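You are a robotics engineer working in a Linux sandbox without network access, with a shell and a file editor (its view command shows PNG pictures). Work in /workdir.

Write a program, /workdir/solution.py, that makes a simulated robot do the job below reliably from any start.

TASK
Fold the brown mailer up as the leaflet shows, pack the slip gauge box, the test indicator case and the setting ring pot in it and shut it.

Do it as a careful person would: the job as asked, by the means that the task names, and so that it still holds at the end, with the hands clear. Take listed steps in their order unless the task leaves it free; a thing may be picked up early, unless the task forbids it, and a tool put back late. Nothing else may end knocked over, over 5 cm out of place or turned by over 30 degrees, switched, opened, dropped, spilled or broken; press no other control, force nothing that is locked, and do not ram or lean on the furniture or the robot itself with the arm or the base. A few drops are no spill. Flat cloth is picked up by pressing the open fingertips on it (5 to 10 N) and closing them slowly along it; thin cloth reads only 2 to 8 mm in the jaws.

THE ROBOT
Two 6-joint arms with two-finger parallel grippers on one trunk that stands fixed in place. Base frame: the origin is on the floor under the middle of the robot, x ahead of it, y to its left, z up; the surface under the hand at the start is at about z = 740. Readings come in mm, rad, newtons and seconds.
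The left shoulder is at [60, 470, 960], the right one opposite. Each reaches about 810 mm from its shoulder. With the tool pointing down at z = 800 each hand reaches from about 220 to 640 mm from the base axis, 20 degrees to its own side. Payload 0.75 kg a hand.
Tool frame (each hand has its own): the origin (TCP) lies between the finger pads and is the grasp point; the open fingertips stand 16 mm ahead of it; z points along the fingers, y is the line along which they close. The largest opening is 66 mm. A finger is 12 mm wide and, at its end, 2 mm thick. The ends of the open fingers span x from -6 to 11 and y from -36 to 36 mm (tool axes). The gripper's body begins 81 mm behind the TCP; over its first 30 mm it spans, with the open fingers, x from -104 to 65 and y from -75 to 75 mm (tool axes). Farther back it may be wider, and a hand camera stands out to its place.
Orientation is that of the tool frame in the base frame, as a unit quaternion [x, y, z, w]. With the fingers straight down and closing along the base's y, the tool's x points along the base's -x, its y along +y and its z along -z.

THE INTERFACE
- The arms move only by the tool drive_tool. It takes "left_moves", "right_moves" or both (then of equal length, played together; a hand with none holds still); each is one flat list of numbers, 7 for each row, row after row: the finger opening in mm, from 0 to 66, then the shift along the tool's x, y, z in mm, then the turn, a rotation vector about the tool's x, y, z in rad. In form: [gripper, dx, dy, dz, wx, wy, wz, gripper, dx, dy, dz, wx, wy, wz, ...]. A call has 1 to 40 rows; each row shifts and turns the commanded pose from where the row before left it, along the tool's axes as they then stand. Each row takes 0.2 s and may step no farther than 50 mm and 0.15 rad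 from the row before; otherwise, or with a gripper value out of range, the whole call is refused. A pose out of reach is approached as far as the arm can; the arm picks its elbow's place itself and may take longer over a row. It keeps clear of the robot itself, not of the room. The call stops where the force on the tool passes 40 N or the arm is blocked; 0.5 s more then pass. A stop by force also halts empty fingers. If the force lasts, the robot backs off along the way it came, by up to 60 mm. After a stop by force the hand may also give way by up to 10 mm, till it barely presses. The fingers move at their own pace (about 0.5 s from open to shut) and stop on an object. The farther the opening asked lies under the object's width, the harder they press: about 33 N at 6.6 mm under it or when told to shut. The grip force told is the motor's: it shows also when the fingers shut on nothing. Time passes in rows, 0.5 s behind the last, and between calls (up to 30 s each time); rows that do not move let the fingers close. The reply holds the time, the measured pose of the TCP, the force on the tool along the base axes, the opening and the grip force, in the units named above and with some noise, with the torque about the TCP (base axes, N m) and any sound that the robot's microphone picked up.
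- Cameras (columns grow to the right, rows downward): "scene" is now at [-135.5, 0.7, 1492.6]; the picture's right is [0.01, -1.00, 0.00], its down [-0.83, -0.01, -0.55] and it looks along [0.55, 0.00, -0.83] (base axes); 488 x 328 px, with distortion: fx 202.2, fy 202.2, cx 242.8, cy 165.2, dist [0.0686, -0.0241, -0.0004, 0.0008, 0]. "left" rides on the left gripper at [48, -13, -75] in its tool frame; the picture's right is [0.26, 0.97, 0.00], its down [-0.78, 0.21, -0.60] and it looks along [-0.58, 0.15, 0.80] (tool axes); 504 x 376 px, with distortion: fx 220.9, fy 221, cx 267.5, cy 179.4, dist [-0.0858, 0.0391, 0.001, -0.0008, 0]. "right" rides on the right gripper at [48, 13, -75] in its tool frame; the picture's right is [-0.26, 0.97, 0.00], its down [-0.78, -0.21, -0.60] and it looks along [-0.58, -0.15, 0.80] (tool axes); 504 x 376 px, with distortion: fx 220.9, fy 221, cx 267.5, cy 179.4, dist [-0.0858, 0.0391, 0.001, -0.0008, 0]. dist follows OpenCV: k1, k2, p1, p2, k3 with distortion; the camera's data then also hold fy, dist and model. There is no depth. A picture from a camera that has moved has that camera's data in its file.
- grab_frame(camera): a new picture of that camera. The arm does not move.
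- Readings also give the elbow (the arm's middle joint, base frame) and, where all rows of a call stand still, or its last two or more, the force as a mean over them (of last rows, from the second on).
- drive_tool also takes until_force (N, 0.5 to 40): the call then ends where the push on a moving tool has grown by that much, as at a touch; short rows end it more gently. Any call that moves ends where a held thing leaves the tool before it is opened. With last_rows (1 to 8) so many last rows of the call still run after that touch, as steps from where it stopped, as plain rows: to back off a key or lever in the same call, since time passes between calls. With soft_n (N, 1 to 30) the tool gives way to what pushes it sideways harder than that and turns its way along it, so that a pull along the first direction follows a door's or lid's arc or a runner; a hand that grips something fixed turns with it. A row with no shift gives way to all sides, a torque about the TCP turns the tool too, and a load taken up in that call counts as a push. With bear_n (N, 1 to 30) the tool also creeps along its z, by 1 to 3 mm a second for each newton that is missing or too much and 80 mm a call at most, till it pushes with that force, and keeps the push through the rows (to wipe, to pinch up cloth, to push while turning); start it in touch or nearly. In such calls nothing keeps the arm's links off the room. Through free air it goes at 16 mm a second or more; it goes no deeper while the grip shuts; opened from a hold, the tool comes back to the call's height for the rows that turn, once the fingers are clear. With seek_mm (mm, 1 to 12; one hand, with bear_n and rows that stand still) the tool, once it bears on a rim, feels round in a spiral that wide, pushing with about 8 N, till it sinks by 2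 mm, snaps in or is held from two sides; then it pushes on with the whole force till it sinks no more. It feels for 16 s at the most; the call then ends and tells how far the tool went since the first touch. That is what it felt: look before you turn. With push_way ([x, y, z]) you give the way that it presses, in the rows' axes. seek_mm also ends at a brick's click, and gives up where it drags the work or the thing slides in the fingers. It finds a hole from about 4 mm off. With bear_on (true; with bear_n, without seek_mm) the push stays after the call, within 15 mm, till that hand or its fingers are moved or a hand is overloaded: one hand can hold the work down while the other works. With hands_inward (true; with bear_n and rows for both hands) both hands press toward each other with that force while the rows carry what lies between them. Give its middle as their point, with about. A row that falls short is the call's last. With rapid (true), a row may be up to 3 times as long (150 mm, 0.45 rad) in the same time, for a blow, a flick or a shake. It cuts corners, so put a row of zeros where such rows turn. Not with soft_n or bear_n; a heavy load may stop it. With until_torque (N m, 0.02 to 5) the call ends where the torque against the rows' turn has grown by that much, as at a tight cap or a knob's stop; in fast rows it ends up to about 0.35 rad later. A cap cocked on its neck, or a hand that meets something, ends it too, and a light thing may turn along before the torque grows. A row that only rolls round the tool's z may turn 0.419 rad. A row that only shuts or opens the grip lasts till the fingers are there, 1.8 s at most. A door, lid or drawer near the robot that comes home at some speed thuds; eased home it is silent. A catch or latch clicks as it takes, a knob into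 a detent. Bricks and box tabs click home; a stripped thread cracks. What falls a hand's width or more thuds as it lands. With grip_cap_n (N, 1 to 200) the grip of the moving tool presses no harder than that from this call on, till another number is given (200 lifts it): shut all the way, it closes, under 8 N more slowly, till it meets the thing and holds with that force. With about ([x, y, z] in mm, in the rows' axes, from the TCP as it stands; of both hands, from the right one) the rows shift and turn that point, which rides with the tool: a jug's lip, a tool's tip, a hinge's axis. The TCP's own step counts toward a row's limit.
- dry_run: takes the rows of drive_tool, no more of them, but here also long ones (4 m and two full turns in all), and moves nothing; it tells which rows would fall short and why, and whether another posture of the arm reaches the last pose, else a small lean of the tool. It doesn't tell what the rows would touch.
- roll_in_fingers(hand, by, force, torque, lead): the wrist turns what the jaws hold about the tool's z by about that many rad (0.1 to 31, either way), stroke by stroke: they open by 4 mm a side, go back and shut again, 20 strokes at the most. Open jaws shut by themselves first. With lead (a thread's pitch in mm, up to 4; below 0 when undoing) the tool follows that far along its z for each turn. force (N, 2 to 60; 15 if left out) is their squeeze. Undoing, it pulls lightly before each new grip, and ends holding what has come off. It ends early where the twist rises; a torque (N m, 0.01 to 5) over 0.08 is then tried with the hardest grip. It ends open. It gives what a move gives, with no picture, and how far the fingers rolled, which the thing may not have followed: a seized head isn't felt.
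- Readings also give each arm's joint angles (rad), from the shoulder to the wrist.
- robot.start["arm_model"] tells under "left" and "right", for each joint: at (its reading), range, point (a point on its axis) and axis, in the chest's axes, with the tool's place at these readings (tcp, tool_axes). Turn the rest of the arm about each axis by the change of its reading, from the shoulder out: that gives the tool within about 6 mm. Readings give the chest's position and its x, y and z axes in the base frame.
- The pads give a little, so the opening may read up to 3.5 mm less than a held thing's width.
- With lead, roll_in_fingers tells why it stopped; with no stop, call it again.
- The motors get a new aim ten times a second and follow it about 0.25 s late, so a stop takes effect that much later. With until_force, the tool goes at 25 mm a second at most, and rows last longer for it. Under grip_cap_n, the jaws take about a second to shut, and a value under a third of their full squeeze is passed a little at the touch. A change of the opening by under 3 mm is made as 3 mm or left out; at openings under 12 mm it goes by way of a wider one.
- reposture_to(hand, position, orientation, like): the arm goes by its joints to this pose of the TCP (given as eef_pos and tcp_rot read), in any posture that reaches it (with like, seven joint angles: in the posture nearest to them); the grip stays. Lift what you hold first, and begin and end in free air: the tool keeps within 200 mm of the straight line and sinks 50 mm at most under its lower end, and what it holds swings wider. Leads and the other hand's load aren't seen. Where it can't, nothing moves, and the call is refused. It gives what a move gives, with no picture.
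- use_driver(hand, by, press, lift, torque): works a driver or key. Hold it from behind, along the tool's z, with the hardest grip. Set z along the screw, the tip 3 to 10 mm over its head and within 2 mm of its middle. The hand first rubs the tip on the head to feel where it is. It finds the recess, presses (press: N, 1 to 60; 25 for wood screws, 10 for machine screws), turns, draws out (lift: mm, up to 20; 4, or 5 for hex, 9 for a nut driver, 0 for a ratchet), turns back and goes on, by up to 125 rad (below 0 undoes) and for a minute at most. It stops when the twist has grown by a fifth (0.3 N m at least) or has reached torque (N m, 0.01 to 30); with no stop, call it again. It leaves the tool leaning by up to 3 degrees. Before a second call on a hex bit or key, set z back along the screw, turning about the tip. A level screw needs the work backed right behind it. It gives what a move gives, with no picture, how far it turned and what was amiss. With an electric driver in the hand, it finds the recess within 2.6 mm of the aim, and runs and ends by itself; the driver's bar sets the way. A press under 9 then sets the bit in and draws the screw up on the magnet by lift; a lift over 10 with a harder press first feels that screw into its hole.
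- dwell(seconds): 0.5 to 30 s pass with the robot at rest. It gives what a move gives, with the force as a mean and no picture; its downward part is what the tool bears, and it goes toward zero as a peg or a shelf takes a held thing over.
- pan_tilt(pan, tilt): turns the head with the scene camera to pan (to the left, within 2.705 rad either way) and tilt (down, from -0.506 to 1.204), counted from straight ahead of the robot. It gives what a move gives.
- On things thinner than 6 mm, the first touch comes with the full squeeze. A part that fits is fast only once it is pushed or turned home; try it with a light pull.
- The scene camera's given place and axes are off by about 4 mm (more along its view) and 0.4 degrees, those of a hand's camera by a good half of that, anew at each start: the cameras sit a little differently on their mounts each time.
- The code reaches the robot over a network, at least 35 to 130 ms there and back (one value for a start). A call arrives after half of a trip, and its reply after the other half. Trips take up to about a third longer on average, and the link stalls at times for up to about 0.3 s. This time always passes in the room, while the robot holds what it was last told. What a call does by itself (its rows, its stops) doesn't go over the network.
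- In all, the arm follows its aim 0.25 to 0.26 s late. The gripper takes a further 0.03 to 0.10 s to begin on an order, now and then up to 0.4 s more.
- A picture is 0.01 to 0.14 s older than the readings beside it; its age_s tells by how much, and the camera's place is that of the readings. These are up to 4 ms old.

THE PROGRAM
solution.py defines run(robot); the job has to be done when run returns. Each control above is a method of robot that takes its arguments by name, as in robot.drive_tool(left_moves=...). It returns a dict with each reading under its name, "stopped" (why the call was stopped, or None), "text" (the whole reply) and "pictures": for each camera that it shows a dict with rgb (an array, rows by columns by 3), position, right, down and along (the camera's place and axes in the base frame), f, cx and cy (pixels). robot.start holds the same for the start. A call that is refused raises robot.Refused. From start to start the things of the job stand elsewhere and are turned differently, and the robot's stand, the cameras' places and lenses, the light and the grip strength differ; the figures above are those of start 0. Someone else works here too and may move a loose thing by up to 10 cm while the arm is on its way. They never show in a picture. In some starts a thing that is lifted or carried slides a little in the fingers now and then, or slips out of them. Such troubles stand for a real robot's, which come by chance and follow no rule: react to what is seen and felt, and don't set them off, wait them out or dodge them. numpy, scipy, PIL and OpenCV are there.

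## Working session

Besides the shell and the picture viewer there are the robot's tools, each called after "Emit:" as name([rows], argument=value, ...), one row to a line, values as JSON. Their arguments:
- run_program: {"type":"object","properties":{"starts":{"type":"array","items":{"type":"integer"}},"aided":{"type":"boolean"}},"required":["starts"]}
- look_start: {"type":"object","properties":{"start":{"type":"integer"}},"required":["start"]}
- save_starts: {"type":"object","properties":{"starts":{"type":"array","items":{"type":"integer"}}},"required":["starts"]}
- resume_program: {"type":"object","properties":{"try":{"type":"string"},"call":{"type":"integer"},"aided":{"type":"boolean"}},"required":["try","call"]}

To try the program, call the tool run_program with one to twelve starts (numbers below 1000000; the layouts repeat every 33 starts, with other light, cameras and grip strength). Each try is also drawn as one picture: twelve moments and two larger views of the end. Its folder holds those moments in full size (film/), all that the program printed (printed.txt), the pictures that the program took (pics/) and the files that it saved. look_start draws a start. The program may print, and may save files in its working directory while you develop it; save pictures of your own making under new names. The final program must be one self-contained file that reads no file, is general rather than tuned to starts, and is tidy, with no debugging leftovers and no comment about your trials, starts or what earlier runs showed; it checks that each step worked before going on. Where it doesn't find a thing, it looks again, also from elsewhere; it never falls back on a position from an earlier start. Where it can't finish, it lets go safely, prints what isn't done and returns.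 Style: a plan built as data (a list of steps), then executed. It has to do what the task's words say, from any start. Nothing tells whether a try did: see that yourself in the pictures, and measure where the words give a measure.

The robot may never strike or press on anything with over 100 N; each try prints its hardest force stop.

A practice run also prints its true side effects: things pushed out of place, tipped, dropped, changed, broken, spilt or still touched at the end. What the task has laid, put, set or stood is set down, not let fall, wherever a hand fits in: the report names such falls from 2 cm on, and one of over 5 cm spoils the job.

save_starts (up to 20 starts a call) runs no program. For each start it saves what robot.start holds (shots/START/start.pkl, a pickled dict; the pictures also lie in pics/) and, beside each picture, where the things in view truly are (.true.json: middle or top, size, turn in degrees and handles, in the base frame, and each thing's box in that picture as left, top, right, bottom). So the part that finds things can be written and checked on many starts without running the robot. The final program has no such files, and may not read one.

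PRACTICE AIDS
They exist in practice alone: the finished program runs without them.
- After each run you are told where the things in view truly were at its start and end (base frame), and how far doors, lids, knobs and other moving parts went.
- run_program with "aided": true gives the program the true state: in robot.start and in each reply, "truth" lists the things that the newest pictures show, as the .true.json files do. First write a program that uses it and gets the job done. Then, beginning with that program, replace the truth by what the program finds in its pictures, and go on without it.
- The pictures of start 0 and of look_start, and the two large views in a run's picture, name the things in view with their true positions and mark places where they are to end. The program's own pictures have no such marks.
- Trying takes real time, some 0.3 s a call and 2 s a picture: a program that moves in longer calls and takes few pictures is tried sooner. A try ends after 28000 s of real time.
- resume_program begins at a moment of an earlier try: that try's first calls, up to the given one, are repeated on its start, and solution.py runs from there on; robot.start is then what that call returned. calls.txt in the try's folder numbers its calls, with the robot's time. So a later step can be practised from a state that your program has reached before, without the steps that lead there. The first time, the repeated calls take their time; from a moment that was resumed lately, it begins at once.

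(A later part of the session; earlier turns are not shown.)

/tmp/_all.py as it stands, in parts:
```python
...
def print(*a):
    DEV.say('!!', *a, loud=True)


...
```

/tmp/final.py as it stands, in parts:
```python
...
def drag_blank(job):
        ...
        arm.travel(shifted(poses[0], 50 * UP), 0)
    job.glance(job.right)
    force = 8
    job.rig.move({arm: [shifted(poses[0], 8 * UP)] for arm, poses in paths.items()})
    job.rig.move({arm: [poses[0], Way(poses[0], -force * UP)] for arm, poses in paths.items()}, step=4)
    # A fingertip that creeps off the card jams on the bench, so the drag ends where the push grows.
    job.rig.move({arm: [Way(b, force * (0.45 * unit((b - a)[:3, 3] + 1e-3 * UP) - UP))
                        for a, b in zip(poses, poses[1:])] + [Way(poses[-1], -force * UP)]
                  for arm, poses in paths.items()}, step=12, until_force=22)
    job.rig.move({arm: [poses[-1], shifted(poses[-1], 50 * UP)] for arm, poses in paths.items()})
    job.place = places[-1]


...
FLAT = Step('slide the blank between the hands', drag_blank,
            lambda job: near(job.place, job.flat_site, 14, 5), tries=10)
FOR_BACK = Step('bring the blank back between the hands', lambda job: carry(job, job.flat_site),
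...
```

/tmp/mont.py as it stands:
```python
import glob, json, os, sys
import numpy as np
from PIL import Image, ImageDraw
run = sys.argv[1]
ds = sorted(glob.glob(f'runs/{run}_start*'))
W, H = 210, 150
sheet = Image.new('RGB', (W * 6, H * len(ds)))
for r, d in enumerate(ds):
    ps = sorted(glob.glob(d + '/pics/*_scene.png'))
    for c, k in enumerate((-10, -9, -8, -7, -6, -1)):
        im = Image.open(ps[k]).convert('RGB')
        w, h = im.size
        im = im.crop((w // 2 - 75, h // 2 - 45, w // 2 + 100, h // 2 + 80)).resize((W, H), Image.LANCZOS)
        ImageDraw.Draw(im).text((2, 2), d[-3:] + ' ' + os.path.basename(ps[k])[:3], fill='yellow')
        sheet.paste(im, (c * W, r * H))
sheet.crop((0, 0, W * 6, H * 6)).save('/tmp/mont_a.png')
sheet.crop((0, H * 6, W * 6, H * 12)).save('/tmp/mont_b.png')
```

```bash
cd /workdir && python3 /tmp/mont.py 099 && cat dev/b.sh && cat src/d_dev.py && sed -n 405,480p solution.py
```

```text
#!/bin/bash
# b.sh extra-files... : dev build
cd /workdir/src; cat p1_*.py p2_*.py p3_*.py $(ls p4_*.py p5_*.py p6_*.py p7_*.py p8_*.py 2>/dev/null) d_dev.py "$@" > ../solution.py; python3 -m py_compile ../solution.py


import pickle, time, traceback, base64, zlib
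np.set_printoptions(precision=1, suppress=True, linewidth=200)
TRUE = {'front': 'front wall', 'back': 'back wall', 'lid': 'lid', 'tuck': 'tuck flap'}
for _s in ('left', 'right'):
    TRUE.update({f'{_s} {a}': f'{_s} {b}' for a, b in (('front ear', 'front ear'), ('back ear', 'back ear'), ('wing', 'lid wing'), ('outer', 'outer wall'), ('top', 'wall top'), ('inner', 'inner wall'))})
SHORT = {k: ''.join(w[0] for w in k.split()) if ' ' in k else k[0].upper() for k in TRUE}


class Dev:
    def __init__(s):
        s.n = 0; s.log = []; s.pics = []; s.truth = {}; s.fresh = []; s.t0 = time.time(); s.snaps = []; s.stamp = {}; s.lines = []; s.looks = []; s.bias = np.zeros(3); s.index = 0; s.items = []

    def note(s, r):
        if r.get('truth'):
            s.fresh = [t['name'].replace('brown mailer ', '') for t in r['truth']]
            for n, t in zip(s.fresh, r['truth']): s.truth[n] = t; s.stamp[n] = s.n

    def say(s, *a, loud=False):
        s.lines.append((loud, f'{s.n} ' + ' '.join(map(str, a))))

    def called(s, rig, name, k, r):
        s.n += 1; s.note(r); s.rig = rig
        s.log.append((s.n, name, k, {a: b for a, b in r.items() if a != 'pictures'}, time.time() - s.t0, time.process_time()))
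        if name == 'grab_frame' and 'pictures' in r:
            s.pics.append(dict(r['pictures'][k['camera']], cam=k['camera'], n=s.n, tag=s.tag, truth=dict(s.truth), fresh=list(s.fresh), stamp=dict(s.stamp)))
    tag = ''; round = 0

    def place(s):
        t = s.truth.get('brown mailer'); return on_bench(*t['centre'][:2], t['yaw']) if t else s.rig.frame

    def angles(s, fresh=False):
        return {k: s.truth[n]['now'] for k, n in TRUE.items() if n in s.truth and (not fresh or n in s.fresh)}

    def st(s, tag, arm, tip=TIP):
        B = arm.rig.frame; P = inverse(B) @ on_bench(*place_of(s.place()) + s.bias); snd = [l for l in arm.rig.reply['text'].split('\n') if 'heard' in l]
        F = B[:3, :3].T @ vec(*arm.rig.reply[arm.name + '_wrist_force']); f = lambda v: ','.join('%.0f' % x for x in v)
        s.say(f" {tag} {arm.name[0]} {f(apply(arm.at, tip))} e{f(apply(arm.at, tip) - apply(arm.goal, tip))} F{f(F)} g{arm.width} box{f(place_of(P))} t{s.truth.get('brown mailer', {}).get('tilt')}", s.brief(s.angles(True)), *snd)

    def brief(s, A): return ' '.join(f'{SHORT[k]}={v:.0f}' for k, v in A.items() if abs(v) > 1.5)

    def state(s, job):
        d = {k: v for k, v in vars(job).items() if k not in ('rig', 'left', 'right', 'arms', 'sightings', 'clutter', 'support')}
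        return pickle.dumps(dict(job=d, frame=job.rig.frame, bias=s.bias, index=s.index, n=s.n, truth=s.truth,
            maps=[None if m is None else zlib.compress(np.packbits(m <= 0).tobytes()) for m in (job.clutter, job.support)],
            arms=[{k: v for k, v in vars(a).items() if k != 'rig'} for a in job.arms]))

    def restore(s, job, blob):
        d = pickle.loads(blob); vars(job).update(d['job']); job.rig.frame = d['frame']; s.bias = d['bias']; s.index = d['index']; s.n = d['n']; s.truth = dict(d['truth'], **s.truth)
        for a, v in zip(job.arms, d['arms']): vars(a).update(v)
        job.clutter, job.support = (distance_map(np.unpackbits(np.frombuffer(zlib.decompress(m), np.uint8))[:MAP.shape[0] * MAP.shape[1]].reshape(MAP.shape[:2]) > 0) for m in d['maps'])
        job.rig.obstacles = [job.mailer_distance, job.leaflet_distance]

    def begin(s, job, step, attempt):
        s.tag = step.title[:22]; s.say('==', step.title, attempt or '', 't=%.0f' % job.rig.reply['time_s'], loud=True); s.snaps.append((s.n, step.title, s.state(job)))

    def skip(s, job, index):
        if index == 0:
            s.note(job.rig.robot.start); s.rig = job.rig
            s.stop = STOP
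            if RESUME:
                blob, count, n = RESUME[min(RESUME, key=lambda t: abs(t - job.rig.reply['time_s']))]
                s.restore(job, zlib.decompress(base64.b64decode(blob))); s.n = n; s.stop = s.index + count
        if index < s.index or index >= s.stop: return True
        s.index = index

    def trouble(s, job):
        for a in job.arms: s.st('trouble', a)
        job.view(); job.view(job.left); job.view(job.right)

    def record(s, job, views, creases, kind):
        s.looks.append(dict(kind=kind, n=s.n, tag=s.tag, pics=list(range(len(s.pics) - len(views), len(s.pics))), cameras=[v.camera for v in views], slack=[v.slack for v in views],
            known=[zlib.compress(np.packbits(v.known > 0).tobytes()) for v in views], place=job.place, angles=dict(job.angles), creases=list(creases), creased=set(job.creased), notes=set(job.notes),
            true=(place_of(s.place()) + s.bias, s.angles()), truth=dict(s.truth), stamp=dict(s.stamp)))

    def before(s, job, views, creases, kind):
        if s.round != len(job.rounds) and not RESUME: s.bias = job.place - place_of(s.place()); s.round = len(job.rounds)
        s.record(job, views, creases, kind)
        if kind == 'look' and CHEAT: job.place = place_of(s.place()) + s.bias; job.angles.update(s.angles())

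    def after(s, job, fit):
        T = s.angles(); e = fit.place - place_of(s.place()) - s.bias; e[2] = wrap(e[2])
        s.say('look', fit.place, 'err', e, np.round(fit.shares, 2) * 100, s.brief(T), '| err', ' '.join(f'{SHORT[k]}={fit.angles[k] - v:.0f}' for k, v in T.items() if abs(fit.angles[k] - v) > 3), loud=True)

    def item(s, job, item, view, guess, distance, found):
        s.items.append((len(s.pics) - 1, item.name, view.camera, guess, distance, s.bias)); t = s.truth.get(item.name)
        if t: e = found[0] - vec(*t['centre'][:2], t['yaw']); e[2] = wrap(e[2], 180) * bool(item.roll)
        s.say('found', item.name[:4], found[0], '%.2f' % found[1], t and e, t and t.get('tilt'))

    def glance(s, job, views, fit):
        s.record(job, views, [], 'glance'); s.say('glance', fit.place - job.place, np.round(fit.shares, 2) * 100, fit.count, 'true', place_of(s.place()) + s.bias - job.place)

    def save(s):
        pickle.dump(dict(log=s.log, pics=s.pics, snaps=s.snaps, lines=s.lines, looks=s.looks, items=s.items), open('log.pkl', 'wb'))


DEV = Dev(); RESUME = None; STOP = 99; CHEAT = False
_print = print


def print(*a):
    DEV.say('!!', *a, loud=True)


_run = run


def run(robot):
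    try: _run(robot)
    except Exception: DEV.say(traceback.format_exc(), loud=True)
    finally:
        DEV.say('real %.0f s, cpu %.0f s, pics %d' % (time.time() - DEV.t0, time.process_time(), len(DEV.pics)), loud=True); DEV.save()

    def commands(self, paths, step, turn):
        """For each row, each arm's opening and commanded pose; the arms keep in time."""
        rows = []
        for i in range(max(map(len, paths.values()))):
            legs, count = {}, 1
            for arm, ways in paths.items():
                way = ways[min(i, len(ways) - 1)]
                way = way if isinstance(way, Way) else Way(way)
                a = Way(arm.forward(arm.q + arm.offsets), arm.force, arm.grip)
                b = Way(self.frame @ way.pose, self.frame[:3, :3] @ way.force,
                        arm.grip if way.grip is None else way.grip)
                legs[arm] = a, b
                count = max(count, norm((a.pose - b.pose)[:3, 3]) / step, norm(a.force - b.force) / 4,
                            norm(turn_of(inverse(a.pose) @ b.pose)) / turn)
            done = 0
            while done < 1 - 1e-9:
                for part in (1, 2, 4, 8, 16):
                    share = min(1, done + 1 / np.ceil(count - 1e-6) / part)
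                    joints = {arm: arm.solve(between(a.pose, b.pose, share), arm.q)
                              for arm, (a, b) in legs.items()}
                    for arm, q in joints.items():
                        if arm.margin(q) < 0:
                            raise Setback(f'the {arm.name} hand cannot follow its path')
                    if all(abs(q - arm.offsets - arm.q).max() < 0.25 for arm, q in joints.items()):
                        break
                done = share
                for arm, (a, b) in legs.items():
                    arm.grip = a.grip + (b.grip - a.grip) * share
                    arm.aim_for(joints[arm] - arm.offsets, a.force + (b.force - a.force) * share)
                rows.append({arm: (arm.grip, arm.command) for arm in self.arms})
        return rows

    def move(self, paths, step=34.0, turn=0.11, settle=0, carrying=False, **limits):
        """Moves one or both arms along lists of poses or Ways; limits are drive_tool's own."""
        before = {arm: dict(vars(arm)) for arm in self.arms}
        try:
            rows = self.commands(paths, step, turn)
        except Setback:
            for arm in self.arms:
                vars(arm).update(before[arm])
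            raise
        rows += rows[-1:] * settle
        told, moving = {arm: before[arm]['command'] for arm in self.arms}, list(paths)
        while rows:
            moves, sent = {arm.name + '_moves': [] for arm in moving}, []
            while rows and len(sent) < 40:
                changes = {arm: inverse(told[arm]) @ rows[0][arm][1] for arm in moving}
                size = max(max(norm(T[:3, 3]) / 49, norm(turn_of(T)) / 0.145) for T in changes.values())
                for arm, change in changes.items():
                    change = between(np.eye(4), change, 1 / max(1, np.ceil(size)))
                    told[arm] = told[arm] @ change
                    numbers = (np.clip(rows[0][arm][0], 0, 66), *change[:3, 3], *turn_of(change))
                    moves[arm.name + '_moves'] += map(float, numbers)
                sent.append(rows.pop(0) if size <= 1 else rows[0])
            reply = self.call('drive_tool', **moves, **limits)
            stopped = reply['stopped'] or ''
            shortfalls = vec((0, 0), *re.findall(r'short by ([\d.]+) mm and ([\d.]+) rad', reply['text']))
            if 'left the tool' in stopped and not carrying:
                rows = sent[int(re.search(r'row (\d+)', stopped)[1]) - 1:] + rows
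                told, moving = {arm: arm.holding_command() for arm in self.arms}, self.arms
            elif stopped or (shortfalls > (5, 0.09)).any():
                for arm in self.arms:
                    arm.rest()
                raise Setback(stopped.split(';')[0] or 'a pose was out of reach')
            if stopped or shortfalls.any():
                self.left.adrift = self.right.adrift = True


# -------------------------------------------------------------------------------------- the mailer

CARD = 3.0
SIDES = {-1: 'left', 1: 'right'}
Panel = namedtuple('Panel', 'parent point axis outline')
```

View /tmp/mont_a.png

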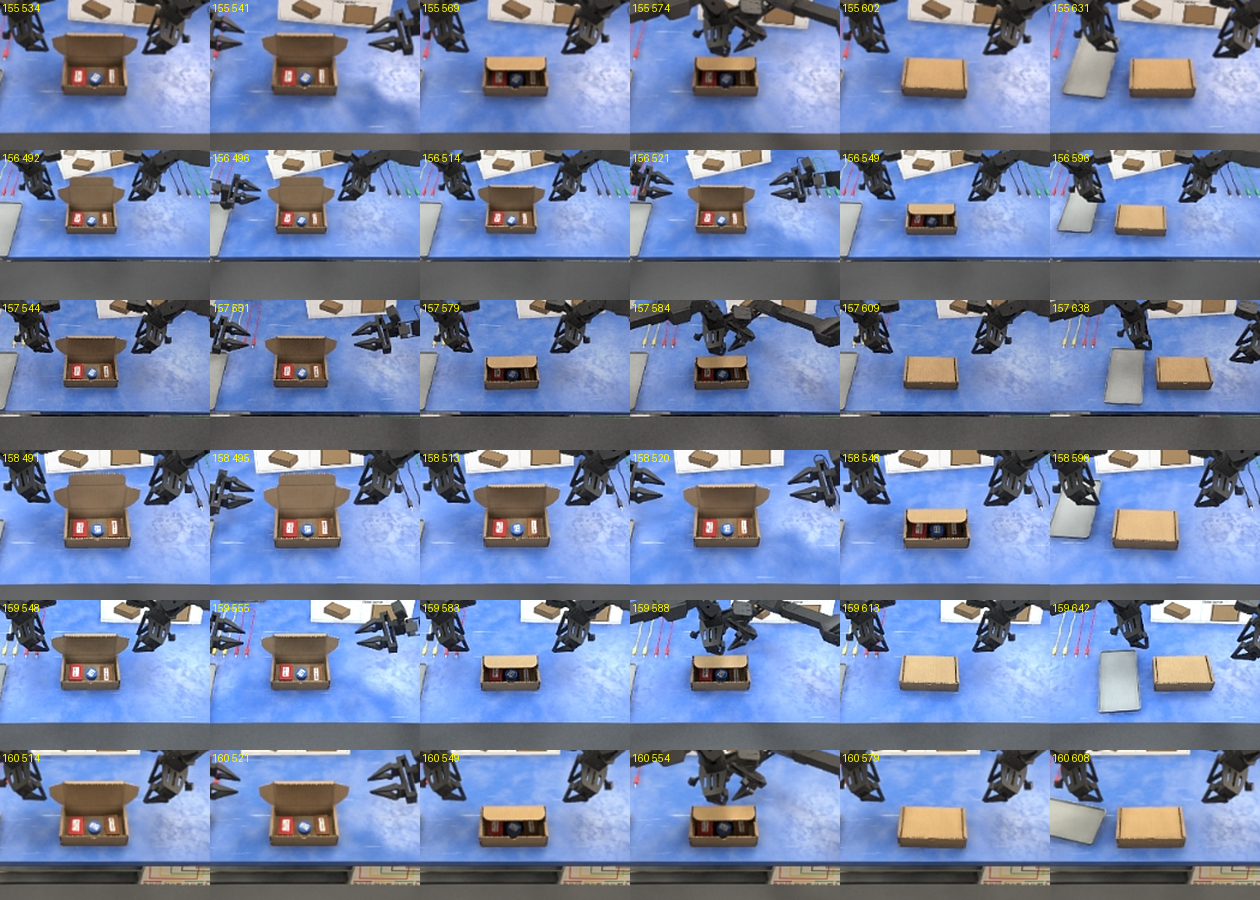

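View /tmp/mont_b.png

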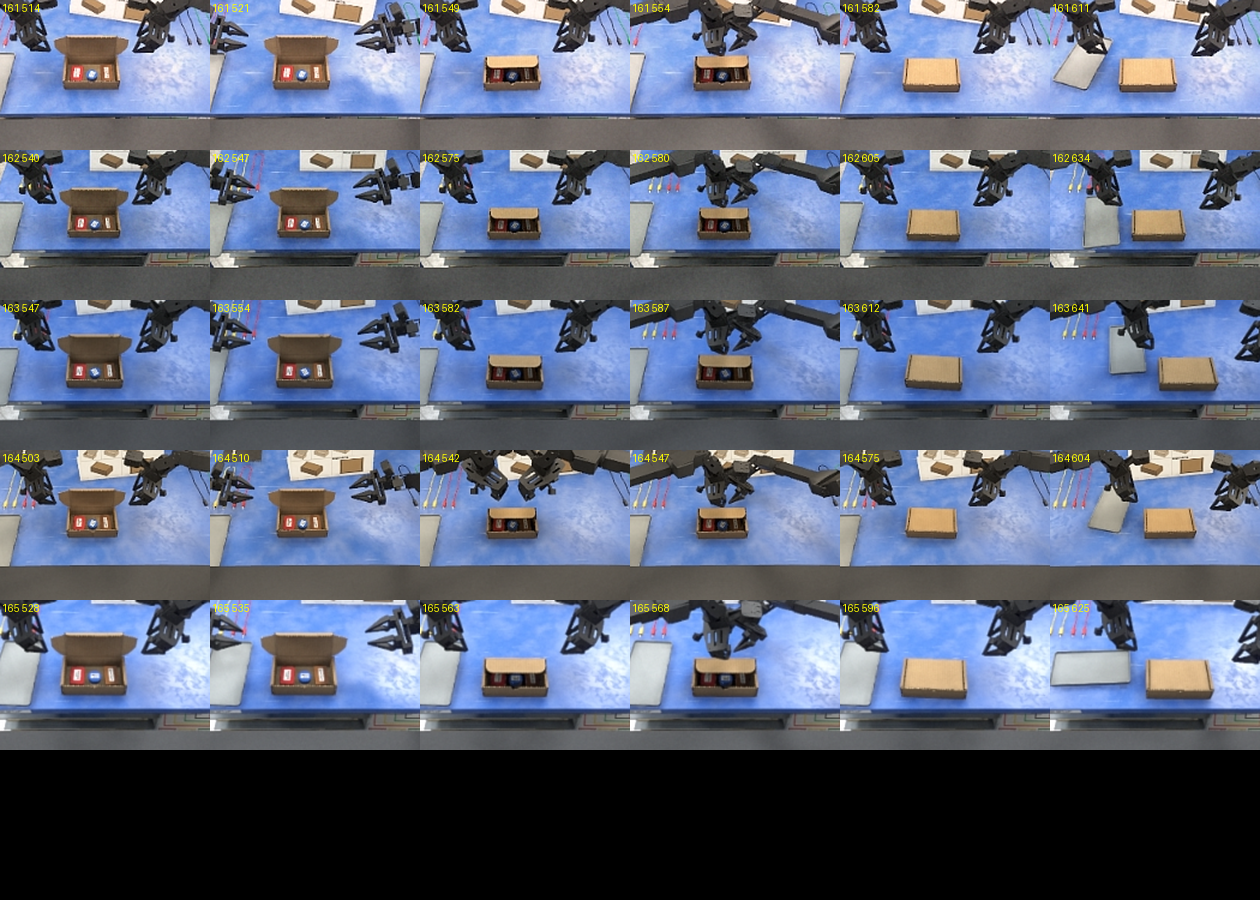

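```bash
cd /workdir && sed -n 84,125p runs/098_start171/calls.txt | tr '\n' ';'; echo; sed -n 80,112p runs/099_start155/calls.txt | tr '\n' ';'; echo;  sed -n 80,130p runs/099_start163/calls.txt | tr '\n' ';'; echo; cat dev/rs.py; grep -n "def back_off" -A22 solution.py
```

```text
84 159.0 s drive_tool;85 159.9 s drive_tool;86 161.0 s dwell;87 161.1 s grab_frame;88 161.2 s grab_frame;89 161.2 s grab_frame;90 165.0 s drive_tool;91 165.1 s grab_frame;92 166.1 s drive_tool;93 167.4 s drive_tool;94 169.4 s drive_tool;95 170.8 s drive_tool;96 172.2 s drive_tool;97 173.8 s drive_tool;98 174.6 s drive_tool;99 175.3 s reposture_to;100 177.7 s drive_tool;101 178.5 s reposture_to;102 179.6 s dwell;103 179.7 s grab_frame;104 179.8 s grab_frame;105 179.9 s grab_frame;106 183.6 s drive_tool;107 183.7 s grab_frame;108 184.7 s drive_tool;109 186.1 s drive_tool;110 190.2 s drive_tool;111 191.6 s drive_tool;112 193.0 s drive_tool;113 194.6 s drive_tool;114 195.3 s drive_tool;115 196.1 s reposture_to;116 198.7 s drive_tool;117 199.5 s reposture_to;118 200.6 s dwell;119 200.7 s grab_frame;120 200.8 s grab_frame;121 200.8 s grab_frame;122 204.1 s drive_tool;123 206.3 s drive_tool;124 206.4 s grab_frame;125 207.4 s drive_tool;
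80 127.4 s drive_tool;81 129.0 s drive_tool;82 130.2 s drive_tool;83 132.8 s drive_tool;84 132.9 s grab_frame;85 137.6 s drive_tool;86 138.4 s drive_tool;87 139.5 s dwell;88 139.6 s grab_frame;89 139.7 s grab_frame;90 139.8 s grab_frame;91 142.4 s drive_tool;92 144.6 s drive_tool;93 144.7 s grab_frame;94 145.8 s drive_tool;95 147.2 s drive_tool;96 156.8 s drive_tool;97 158.2 s drive_tool;98 160.0 s drive_tool;99 161.8 s drive_tool;100 162.9 s dwell;101 163.0 s grab_frame;102 163.1 s grab_frame;103 163.2 s grab_frame;104 165.3 s drive_tool;105 167.9 s drive_tool;106 168.0 s grab_frame;107 169.1 s drive_tool;108 170.4 s drive_tool;109 174.2 s drive_tool;110 175.6 s drive_tool;111 177.2 s drive_tool;112 178.6 s drive_tool;
80 132.3 s drive_tool;81 132.4 s grab_frame;82 137.4 s drive_tool;83 138.3 s drive_tool;84 139.4 s dwell;85 139.4 s grab_frame;86 139.6 s grab_frame;87 139.7 s grab_frame;88 142.3 s drive_tool;89 144.3 s drive_tool;90 144.4 s grab_frame;91 145.6 s drive_tool;92 147.1 s drive_tool;93 151.2 s drive_tool;94 152.6 s drive_tool;95 154.2 s drive_tool;96 155.6 s drive_tool;97 157.2 s drive_tool;98 159.1 s drive_tool;99 159.9 s reposture_to;100 161.7 s drive_tool;101 162.5 s reposture_to;102 163.6 s dwell;103 163.7 s grab_frame;104 163.8 s grab_frame;105 163.9 s grab_frame;106 166.6 s drive_tool;107 168.2 s drive_tool;108 168.3 s grab_frame;109 169.8 s drive_tool;110 171.2 s drive_tool;111 179.3 s drive_tool;112 180.9 s drive_tool;113 183.1 s drive_tool;114 185.5 s drive_tool;115 186.6 s dwell;116 186.7 s grab_frame;117 186.8 s grab_frame;118 186.9 s grab_frame;119 189.7 s drive_tool;120 191.6 s drive_tool;121 191.7 s grab_frame;122 193.1 s drive_tool;123 194.6 s drive_tool;124 204.5 s drive_tool;125 205.9 s drive_tool;126 208.1 s drive_tool;127 210.3 s drive_tool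;128 211.4 s dwell;129 211.5 s grab_frame;130 211.6 s grab_frame;
"""rs.py RUNGLOB:n|title[:STOP] ... [CHEAT=..]: build solution.py that resumes at those snaps (keyed by robot time)"""
import sys,glob,pickle,zlib,base64,subprocess
R={}; extra=[]
for a in sys.argv[1:]:
    if '=' in a: extra.append(a); continue
    g,k,*stop=a.split(':'); d=sorted(glob.glob('/workdir/runs/'+g))[-1]; L=pickle.load(open(d+'/log.pkl','rb'))
    n,t,b=[s for s in L['snaps'] if (s[0]==int(k) if k.isdigit() else k in s[1])][-1 if k.isdigit() else 0]
    l=[l for l in L['log'] if l[0]<=n and 'time_s' in l[3]][-1]
    R[l[3]['time_s']]=(base64.b64encode(zlib.compress(b)),int(stop[0]) if stop else 99,l[0]); print(d.split('/')[-1],'call',l[0],t,l[3]['time_s'])
open('/tmp/extra.py','w').write(f"\nRESUME={R!r}\n"+''.join(x+'\n' for x in extra))
subprocess.run(['/workdir/dev/b.sh','/tmp/extra.py'])
1130:    def back_off(self):
1131-        """Takes the load off both hands, opens them a little and draws them back."""
1132-        for arm in self.arms:
1133-            arm.trim = np.zeros(6)
1134-            start, back = arm.at, unit(np.maximum(-arm.at[:3, 2], (-1, -1, 0.3)))
1135-            with contextlib.suppress(Setback):
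1136-                arm.move(start, grip=min(66, arm.width + 14 * (arm.width > 0.7)), settle=3)
1137-            for way in (back, UP) if apply(start, TIP)[2] < 170 else ():
1138-                with contextlib.suppress(Setback):
1139-                    arm.move(shifted(start, 65 * way), step=15)
1140-                    break
1141-
1142-
1143-# ------------------------------------------------------------------------- making room on the bench
1144-
1145-def slide_path(clearance, points, start, goal):
1146-    """The start, a place on the way and the goal of a flat thing's slide with the most room round it."""
1147-    goal = vec(*goal[:2], start[2] + wrap(goal[2] - start[2]))
1148-
1149-    def cost(middle):
1150-        places = np.vstack([np.linspace(start, middle, 7)[:-1], np.linspace(middle, goal, 7)])
1151-        spots = vec(*(apply(on_bench(*place), points) for place in places[1:]))
1152-        room = np.minimum(on_map(clearance, spots), 2 * (spots[..., 0] - UNDER_STAND) + 36).min(1)
```

```bash
cd /workdir && cat > solution.py <<'EOF'
def run(robot):
    s = robot.start
    print(s.get('stopped'))
    for k in ('left_wrist_force', 'right_wrist_force', 'left_eef_pos', 'right_eef_pos'):
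        print(k, s[k])
EOF
```

```text
(no output)
```

Emit:
resume_program(try="098_start171", call=93)

```text
start 171: the program ran to its end; ended at 167 s after 0 calls; force stops 0; side effects: parcel tray was pushed out of place; parcel is still touched; picture: runs/100_start171/film.png
truly, at the start (base frame, mm): brown mailer middle [312.0, -312.0, 741.0], turned -107.0 degrees; slip gauge box middle [437.0, 12.0, 754.0], turned -91.0 degrees; brown mailer inside top [316.0, -313.0, 743.0], turned -107.0 degrees; test indicator case middle [358.0, 19.0, 754.0], turned -100.0 degrees; setting ring pot middle [280.0, 26.0, 754.0], turned -95.0 degrees; outgoing tray middle [358.0, 19.0, 747.0], turned -95.0 degrees; brown mailer left inner wall middle [365.0, -135.0, 741.0], turned to 0.0 degrees (shut 90.0, open 0.0); brown mailer left front ear middle [268.0, -174.0, 741.0], turned to -0.0 degrees (shut 90.0, open 0.0); brown mailer lid middle [469.0, -359.0, 741.0], turned to -0.0 degrees (shut 90.0, open 0.0); brown mailer left wall top middle [356.0, -164.0, 741.0], turned to 0.0 degrees (shut 90.0, open 0.0); brown mailer back wall middle [392.0, -336.0, 741.0], turned to -0.0 degrees (shut 90.0, open 0.0); brown mailer right lid wing middle [440.0, -461.0, 741.0], turned to 0.0 degrees (shut 90.0, open 0.0); brown mailer right back ear middle [356.0, -450.0, 741.0], turned to 0.0 degrees (shut 90.0, open 0.0); brown mailer left outer wall middle [348.0, -192.0, 741.0], turned to -0.0 degrees (shut 90.0, open 0.0); brown mailer tuck flap middle [544.0, -381.0, 741.0], turned to -0.0 degrees (shut 90.0, open 0.0); red banana plug middle [452.0, 145.0, 746.0], turned -90.0 degrees
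truly, at the end (base frame, mm): brown mailer middle [313.0, -312.0, 742.0], turned -107.0 degrees; slip gauge box middle [353.0, 325.0, 754.0], turned -86.0 degrees; brown mailer inside top [316.0, -313.0, 743.0], turned -107.0 degrees; test indicator case middle [273.0, 325.0, 754.0], turned -95.0 degrees; setting ring pot middle [195.0, 324.0, 754.0], turned -90.0 degrees; brown mailer back wall middle [392.0, -335.0, 742.0], turned to 0.0 degrees (shut 90.0, open 0.0); brown mailer lid middle [470.0, -359.0, 742.0], turned to -0.0 degrees (shut 90.0, open 0.0); brown mailer right back ear middle [357.0, -450.0, 742.0], turned to 0.0 degrees (shut 90.0, open 0.0); brown mailer left back ear middle [425.0, -220.0, 742.0], turned to 0.0 degrees (shut 90.0, open 0.0); brown mailer right outer wall middle [277.0, -431.0, 742.0], turned to 0.0 degrees (shut 90.0, open 0.0); brown mailer front wall middle [233.0, -288.0, 742.0], turned to -0.0 degrees (shut 90.0, open 0.0); brown mailer left outer wall middle [348.0, -192.0, 742.0], turned to 0.0 degrees (shut 90.0, open 0.0); brown mailer left lid wing middle [502.0, -257.0, 742.0], turned to 0.0 degrees (shut 90.0, open 0.0); brown mailer right wall top middle [268.0, -460.0, 742.0], turned to -0.0 degrees (shut 90.0, open 0.0); brown mailer left wall top middle [357.0, -163.0, 742.0], turned to -0.0 degrees (shut 90.0, open 0.0); brown mailer left front ear middle [269.0, -174.0, 742.0], turned to 0.0 degrees (shut 90.0, open 0.0)
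truly, parts that move: brown mailer left inner wall turns from 90 (shut) to 0 (open) degrees: 0 at the start, 0 to 0 on the way, 0 at the end; brown mailer left front ear turns from 90 (shut) to 0 (open) degrees: -0 at the start, -0 to -0 on the way, 0 at the end; brown mailer lid turns from 90 (shut) to 0 (open) degrees: -0 at the start, -0 to -0 on the way, -0 at the end; brown mailer left wall top turns from 90 (shut) to 0 (open) degrees: 0 at the start, 0 to 0 on the way, -0 at the end; brown mailer back wall turns from 90 (shut) to 0 (open) degrees: -0 at the start, -0 to -0 on the way, 0 at the end; brown mailer right lid wing turns from 90 (shut) to 0 (open) degrees: 0 at the start, 0 to 0 on the way, 0 at the end; brown mailer right back ear turns from 90 (shut) to 0 (open) degrees: 0 at the start, 0 to 0 on the way, 0 at the end; brown mailer left outer wall turns from 90 (shut) to 0 (open) degrees: -0 at the start, -0 to -0 on the way, 0 at the end
None
left_wrist_force [-0.6, 0.9, 0.5]
right_wrist_force [1.6, 2.5, 8.4]
left_eef_pos [336.4, 34.6, 963.1]
right_eef_pos [364.1, -335.3, 762.2]
```

Emit:
resume_program(try="098_start171", call=94)

```text
start 171: the program ran to its end; ended at 169 s after 0 calls; force stops 0; side effects: parcel tray was pushed out of place; parcel is still touched; picture: runs/101_start171/film.png
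truly, at the start (base frame, mm): brown mailer middle [312.0, -312.0, 741.0], turned -107.0 degrees; slip gauge box middle [437.0, 12.0, 754.0], turned -91.0 degrees; brown mailer inside top [316.0, -313.0, 743.0], turned -107.0 degrees; test indicator case middle [358.0, 19.0, 754.0], turned -100.0 degrees; setting ring pot middle [280.0, 26.0, 754.0], turned -95.0 degrees; outgoing tray middle [358.0, 19.0, 747.0], turned -95.0 degrees; brown mailer left inner wall middle [365.0, -135.0, 741.0], turned to 0.0 degrees (shut 90.0, open 0.0); brown mailer left front ear middle [268.0, -174.0, 741.0], turned to -0.0 degrees (shut 90.0, open 0.0); brown mailer lid middle [469.0, -359.0, 741.0], turned to -0.0 degrees (shut 90.0, open 0.0); brown mailer left wall top middle [356.0, -164.0, 741.0], turned to 0.0 degrees (shut 90.0, open 0.0); brown mailer back wall middle [392.0, -336.0, 741.0], turned to -0.0 degrees (shut 90.0, open 0.0); brown mailer right lid wing middle [440.0, -461.0, 741.0], turned to 0.0 degrees (shut 90.0, open 0.0); brown mailer right back ear middle [356.0, -450.0, 741.0], turned to 0.0 degrees (shut 90.0, open 0.0); brown mailer left outer wall middle [348.0, -192.0, 741.0], turned to -0.0 degrees (shut 90.0, open 0.0); brown mailer tuck flap middle [544.0, -381.0, 741.0], turned to -0.0 degrees (shut 90.0, open 0.0); red banana plug middle [452.0, 145.0, 746.0], turned -90.0 degrees
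truly, at the end (base frame, mm): brown mailer middle [322.0, -296.0, 741.0], turned -107.0 degrees; slip gauge box middle [353.0, 325.0, 754.0], turned -86.0 degrees; brown mailer inside top [326.0, -297.0, 743.0], turned -107.0 degrees; test indicator case middle [273.0, 325.0, 754.0], turned -95.0 degrees; setting ring pot middle [195.0, 324.0, 754.0], turned -90.0 degrees; brown mailer back wall middle [401.0, -320.0, 742.0], turned to 0.0 degrees (shut 90.0, open 0.0); brown mailer lid middle [479.0, -344.0, 742.0], turned to -0.0 degrees (shut 90.0, open 0.0); brown mailer right back ear middle [365.0, -434.0, 742.0], turned to 0.0 degrees (shut 90.0, open 0.0); brown mailer left back ear middle [435.0, -205.0, 742.0], turned to 0.0 degrees (shut 90.0, open 0.0); brown mailer right outer wall middle [285.0, -415.0, 742.0], turned to 0.0 degrees (shut 90.0, open 0.0); brown mailer front wall middle [243.0, -272.0, 741.0], turned to -0.0 degrees (shut 90.0, open 0.0); brown mailer left outer wall middle [358.0, -176.0, 742.0], turned to 0.0 degrees (shut 90.0, open 0.0); brown mailer right lid wing middle [449.0, -446.0, 742.0], turned to 0.0 degrees (shut 90.0, open 0.0); brown mailer left lid wing middle [511.0, -243.0, 742.0], turned to 0.0 degrees (shut 90.0, open 0.0); brown mailer right wall top middle [277.0, -444.0, 742.0], turned to -0.0 degrees (shut 90.0, open 0.0); brown mailer left wall top middle [367.0, -148.0, 742.0], turned to -0.0 degrees (shut 90.0, open 0.0)
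truly, parts that move: brown mailer left inner wall turns from 90 (shut) to 0 (open) degrees: 0 at the start, 0 to 0 on the way, 0 at the end; brown mailer left front ear turns from 90 (shut) to 0 (open) degrees: -0 at the start, -0 to -0 on the way, -0 at the end; brown mailer lid turns from 90 (shut) to 0 (open) degrees: -0 at the start, -0 to -0 on the way, -0 at the end; brown mailer left wall top turns from 90 (shut) to 0 (open) degrees: 0 at the start, 0 to 0 on the way, -0 at the end; brown mailer back wall turns from 90 (shut) to 0 (open) degrees: -0 at the start, -0 to -0 on the way, 0 at the end; brown mailer right lid wing turns from 90 (shut) to 0 (open) degrees: 0 at the start, 0 to 0 on the way, 0 at the end; brown mailer right back ear turns from 90 (shut) to 0 (open) degrees: 0 at the start, 0 to 0 on the way, 0 at the end; brown mailer left outer wall turns from 90 (shut) to 0 (open) degrees: -0 at the start, -0 to -0 on the way, 0 at the end
stopped in row 3 (right hand): the force on the tool changed by as much as was asked; the commanded pose now lies on the row's line, as far along as the tool got
left_wrist_force [0.3, -0.1, 0.0]
right_wrist_force [1.8, 1.7, -0.7]
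left_eef_pos [336.5, 34.5, 963.1]
right_eef_pos [374.1, -320.3, 762.7]
```

Emit:
resume_program(try="098_start171", call=110)

```text
start 171: the program ran to its end; ended at 190 s after 0 calls; force stops 0; side effects: parcel tray was pushed out of place; parcel is still touched; picture: runs/102_start171/film.png
truly, at the start (base frame, mm): brown mailer middle [312.0, -312.0, 741.0], turned -107.0 degrees; slip gauge box middle [437.0, 12.0, 754.0], turned -91.0 degrees; brown mailer inside top [316.0, -313.0, 743.0], turned -107.0 degrees; test indicator case middle [358.0, 19.0, 754.0], turned -100.0 degrees; setting ring pot middle [280.0, 26.0, 754.0], turned -95.0 degrees; outgoing tray middle [358.0, 19.0, 747.0], turned -95.0 degrees; brown mailer left inner wall middle [365.0, -135.0, 741.0], turned to 0.0 degrees (shut 90.0, open 0.0); brown mailer left front ear middle [268.0, -174.0, 741.0], turned to -0.0 degrees (shut 90.0, open 0.0); brown mailer lid middle [469.0, -359.0, 741.0], turned to -0.0 degrees (shut 90.0, open 0.0); brown mailer left wall top middle [356.0, -164.0, 741.0], turned to 0.0 degrees (shut 90.0, open 0.0); brown mailer back wall middle [392.0, -336.0, 741.0], turned to -0.0 degrees (shut 90.0, open 0.0); brown mailer right lid wing middle [440.0, -461.0, 741.0], turned to 0.0 degrees (shut 90.0, open 0.0); brown mailer right back ear middle [356.0, -450.0, 741.0], turned to 0.0 degrees (shut 90.0, open 0.0); brown mailer left outer wall middle [348.0, -192.0, 741.0], turned to -0.0 degrees (shut 90.0, open 0.0); brown mailer tuck flap middle [544.0, -381.0, 741.0], turned to -0.0 degrees (shut 90.0, open 0.0); red banana plug middle [452.0, 145.0, 746.0], turned -90.0 degrees
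truly, at the end (base frame, mm): brown mailer middle [340.0, -235.0, 741.0], turned -108.0 degrees; slip gauge box middle [353.0, 325.0, 754.0], turned -86.0 degrees; brown mailer inside top [344.0, -236.0, 743.0], turned -108.0 degrees; test indicator case middle [273.0, 325.0, 754.0], turned -95.0 degrees; setting ring pot middle [195.0, 324.0, 754.0], turned -90.0 degrees; brown mailer back wall middle [419.0, -260.0, 741.0], turned to -0.0 degrees (shut 90.0, open 0.0); brown mailer left back ear middle [455.0, -146.0, 742.0], turned to 0.0 degrees (shut 90.0, open 0.0); brown mailer lid middle [497.0, -285.0, 741.0], turned to 0.0 degrees (shut 90.0, open 0.0); brown mailer left outer wall middle [379.0, -116.0, 742.0], turned to 0.0 degrees (shut 90.0, open 0.0); brown mailer front wall middle [262.0, -209.0, 742.0], turned to 0.0 degrees (shut 90.0, open 0.0); brown mailer right back ear middle [381.0, -374.0, 742.0], turned to 0.0 degrees (shut 90.0, open 0.0); brown mailer right outer wall middle [302.0, -353.0, 742.0], turned to 0.0 degrees (shut 90.0, open 0.0); brown mailer left lid wing middle [531.0, -185.0, 742.0], turned to 0.0 degrees (shut 90.0, open 0.0); brown mailer left wall top middle [388.0, -87.0, 742.0], turned to -0.0 degrees (shut 90.0, open 0.0); brown mailer right lid wing middle [465.0, -387.0, 742.0], turned to 0.0 degrees (shut 90.0, open 0.0); brown mailer right wall top middle [293.0, -382.0, 742.0], turned to -0.0 degrees (shut 90.0, open 0.0)
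truly, parts that move: brown mailer left inner wall turns from 90 (shut) to 0 (open) degrees: 0 at the start, 0 to 0 on the way, -0 at the end; brown mailer left front ear turns from 90 (shut) to 0 (open) degrees: -0 at the start, -0 to -0 on the way, 0 at the end; brown mailer lid turns from 90 (shut) to 0 (open) degrees: -0 at the start, -0 to -0 on the way, 0 at the end; brown mailer left wall top turns from 90 (shut) to 0 (open) degrees: 0 at the start, 0 to 0 on the way, -0 at the end; brown mailer back wall turns from 90 (shut) to 0 (open) degrees: -0 at the start, -0 to -0 on the way, -0 at the end; brown mailer right lid wing turns from 90 (shut) to 0 (open) degrees: 0 at the start, 0 to 0 on the way, 0 at the end; brown mailer right back ear turns from 90 (shut) to 0 (open) degrees: 0 at the start, 0 to 0 on the way, 0 at the end; brown mailer left outer wall turns from 90 (shut) to 0 (open) degrees: -0 at the start, -0 to -0 on the way, 0 at the end
stopped in row 8 (right hand): the force on the tool changed by as much as was asked; the commanded pose now lies on the row's line, as far along as the tool got
left_wrist_force [-0.1, 0.2, -0.1]
right_wrist_force [2.4, 3.3, 0.8]
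left_eef_pos [336.9, 39.5, 964.6]
right_eef_pos [394.1, -248.2, 763.2]
```

```bash
cd /workdir && cp /tmp/final_098.py solution.py && md5sum solution.py
```

```text
c74625d7cc7ce464b7bcad2ee36af8a0  solution.py
```

```bash
cd /workdir && cp -r src /tmp/src_098_ok && grep -n "until_force=22\|tries=10" src/*.py && sed -i 's/step=12, until_force=22)/step=12, until_force=22 + job.attempt)/; s/job.flat_site, 14, 5), tries=10)/job.flat_site, 14, 5), tries=16)/' src/p*.py && python3 dev/final.py /workdir/solution.py && diff /tmp/final_098.py solution.py; grep -n "attempt" solution.py; md5sum solution.py; cp solution.py /tmp/final_103.py
```

```text
src/p6_fold.py:167:                  for arm, poses in paths.items()}, step=12, until_force=22)
src/p8_plan.py:14:            lambda job: near(job.place, job.flat_site, 14, 5), tries=10)
2085 lines; DEV 0 widths [125, 20, 4, 0]
1304c1304
<                   for arm, poses in paths.items()}, step=12, until_force=22)
---
>                   for arm, poses in paths.items()}, step=12, until_force=22 + job.attempt)
1993c1993
<             lambda job: near(job.place, job.flat_site, 14, 5), tries=10)
---
>             lambda job: near(job.place, job.flat_site, 14, 5), tries=16)
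939:        self.attempt = 0
986:        pan, tilt = ((0, 0.88), (-0.2, 0.98), (0.2, 0.8))[self.attempt % 3]
1304:                  for arm, poses in paths.items()}, step=12, until_force=22 + job.attempt)
1716:        if best_clearness > 0.44 + 0.08 * job.attempt:
2059:    for attempt in range(step.tries):
2064:        job.attempt = attempt
008c7c7247234fc745ea99c04b957d76  solution.py
```

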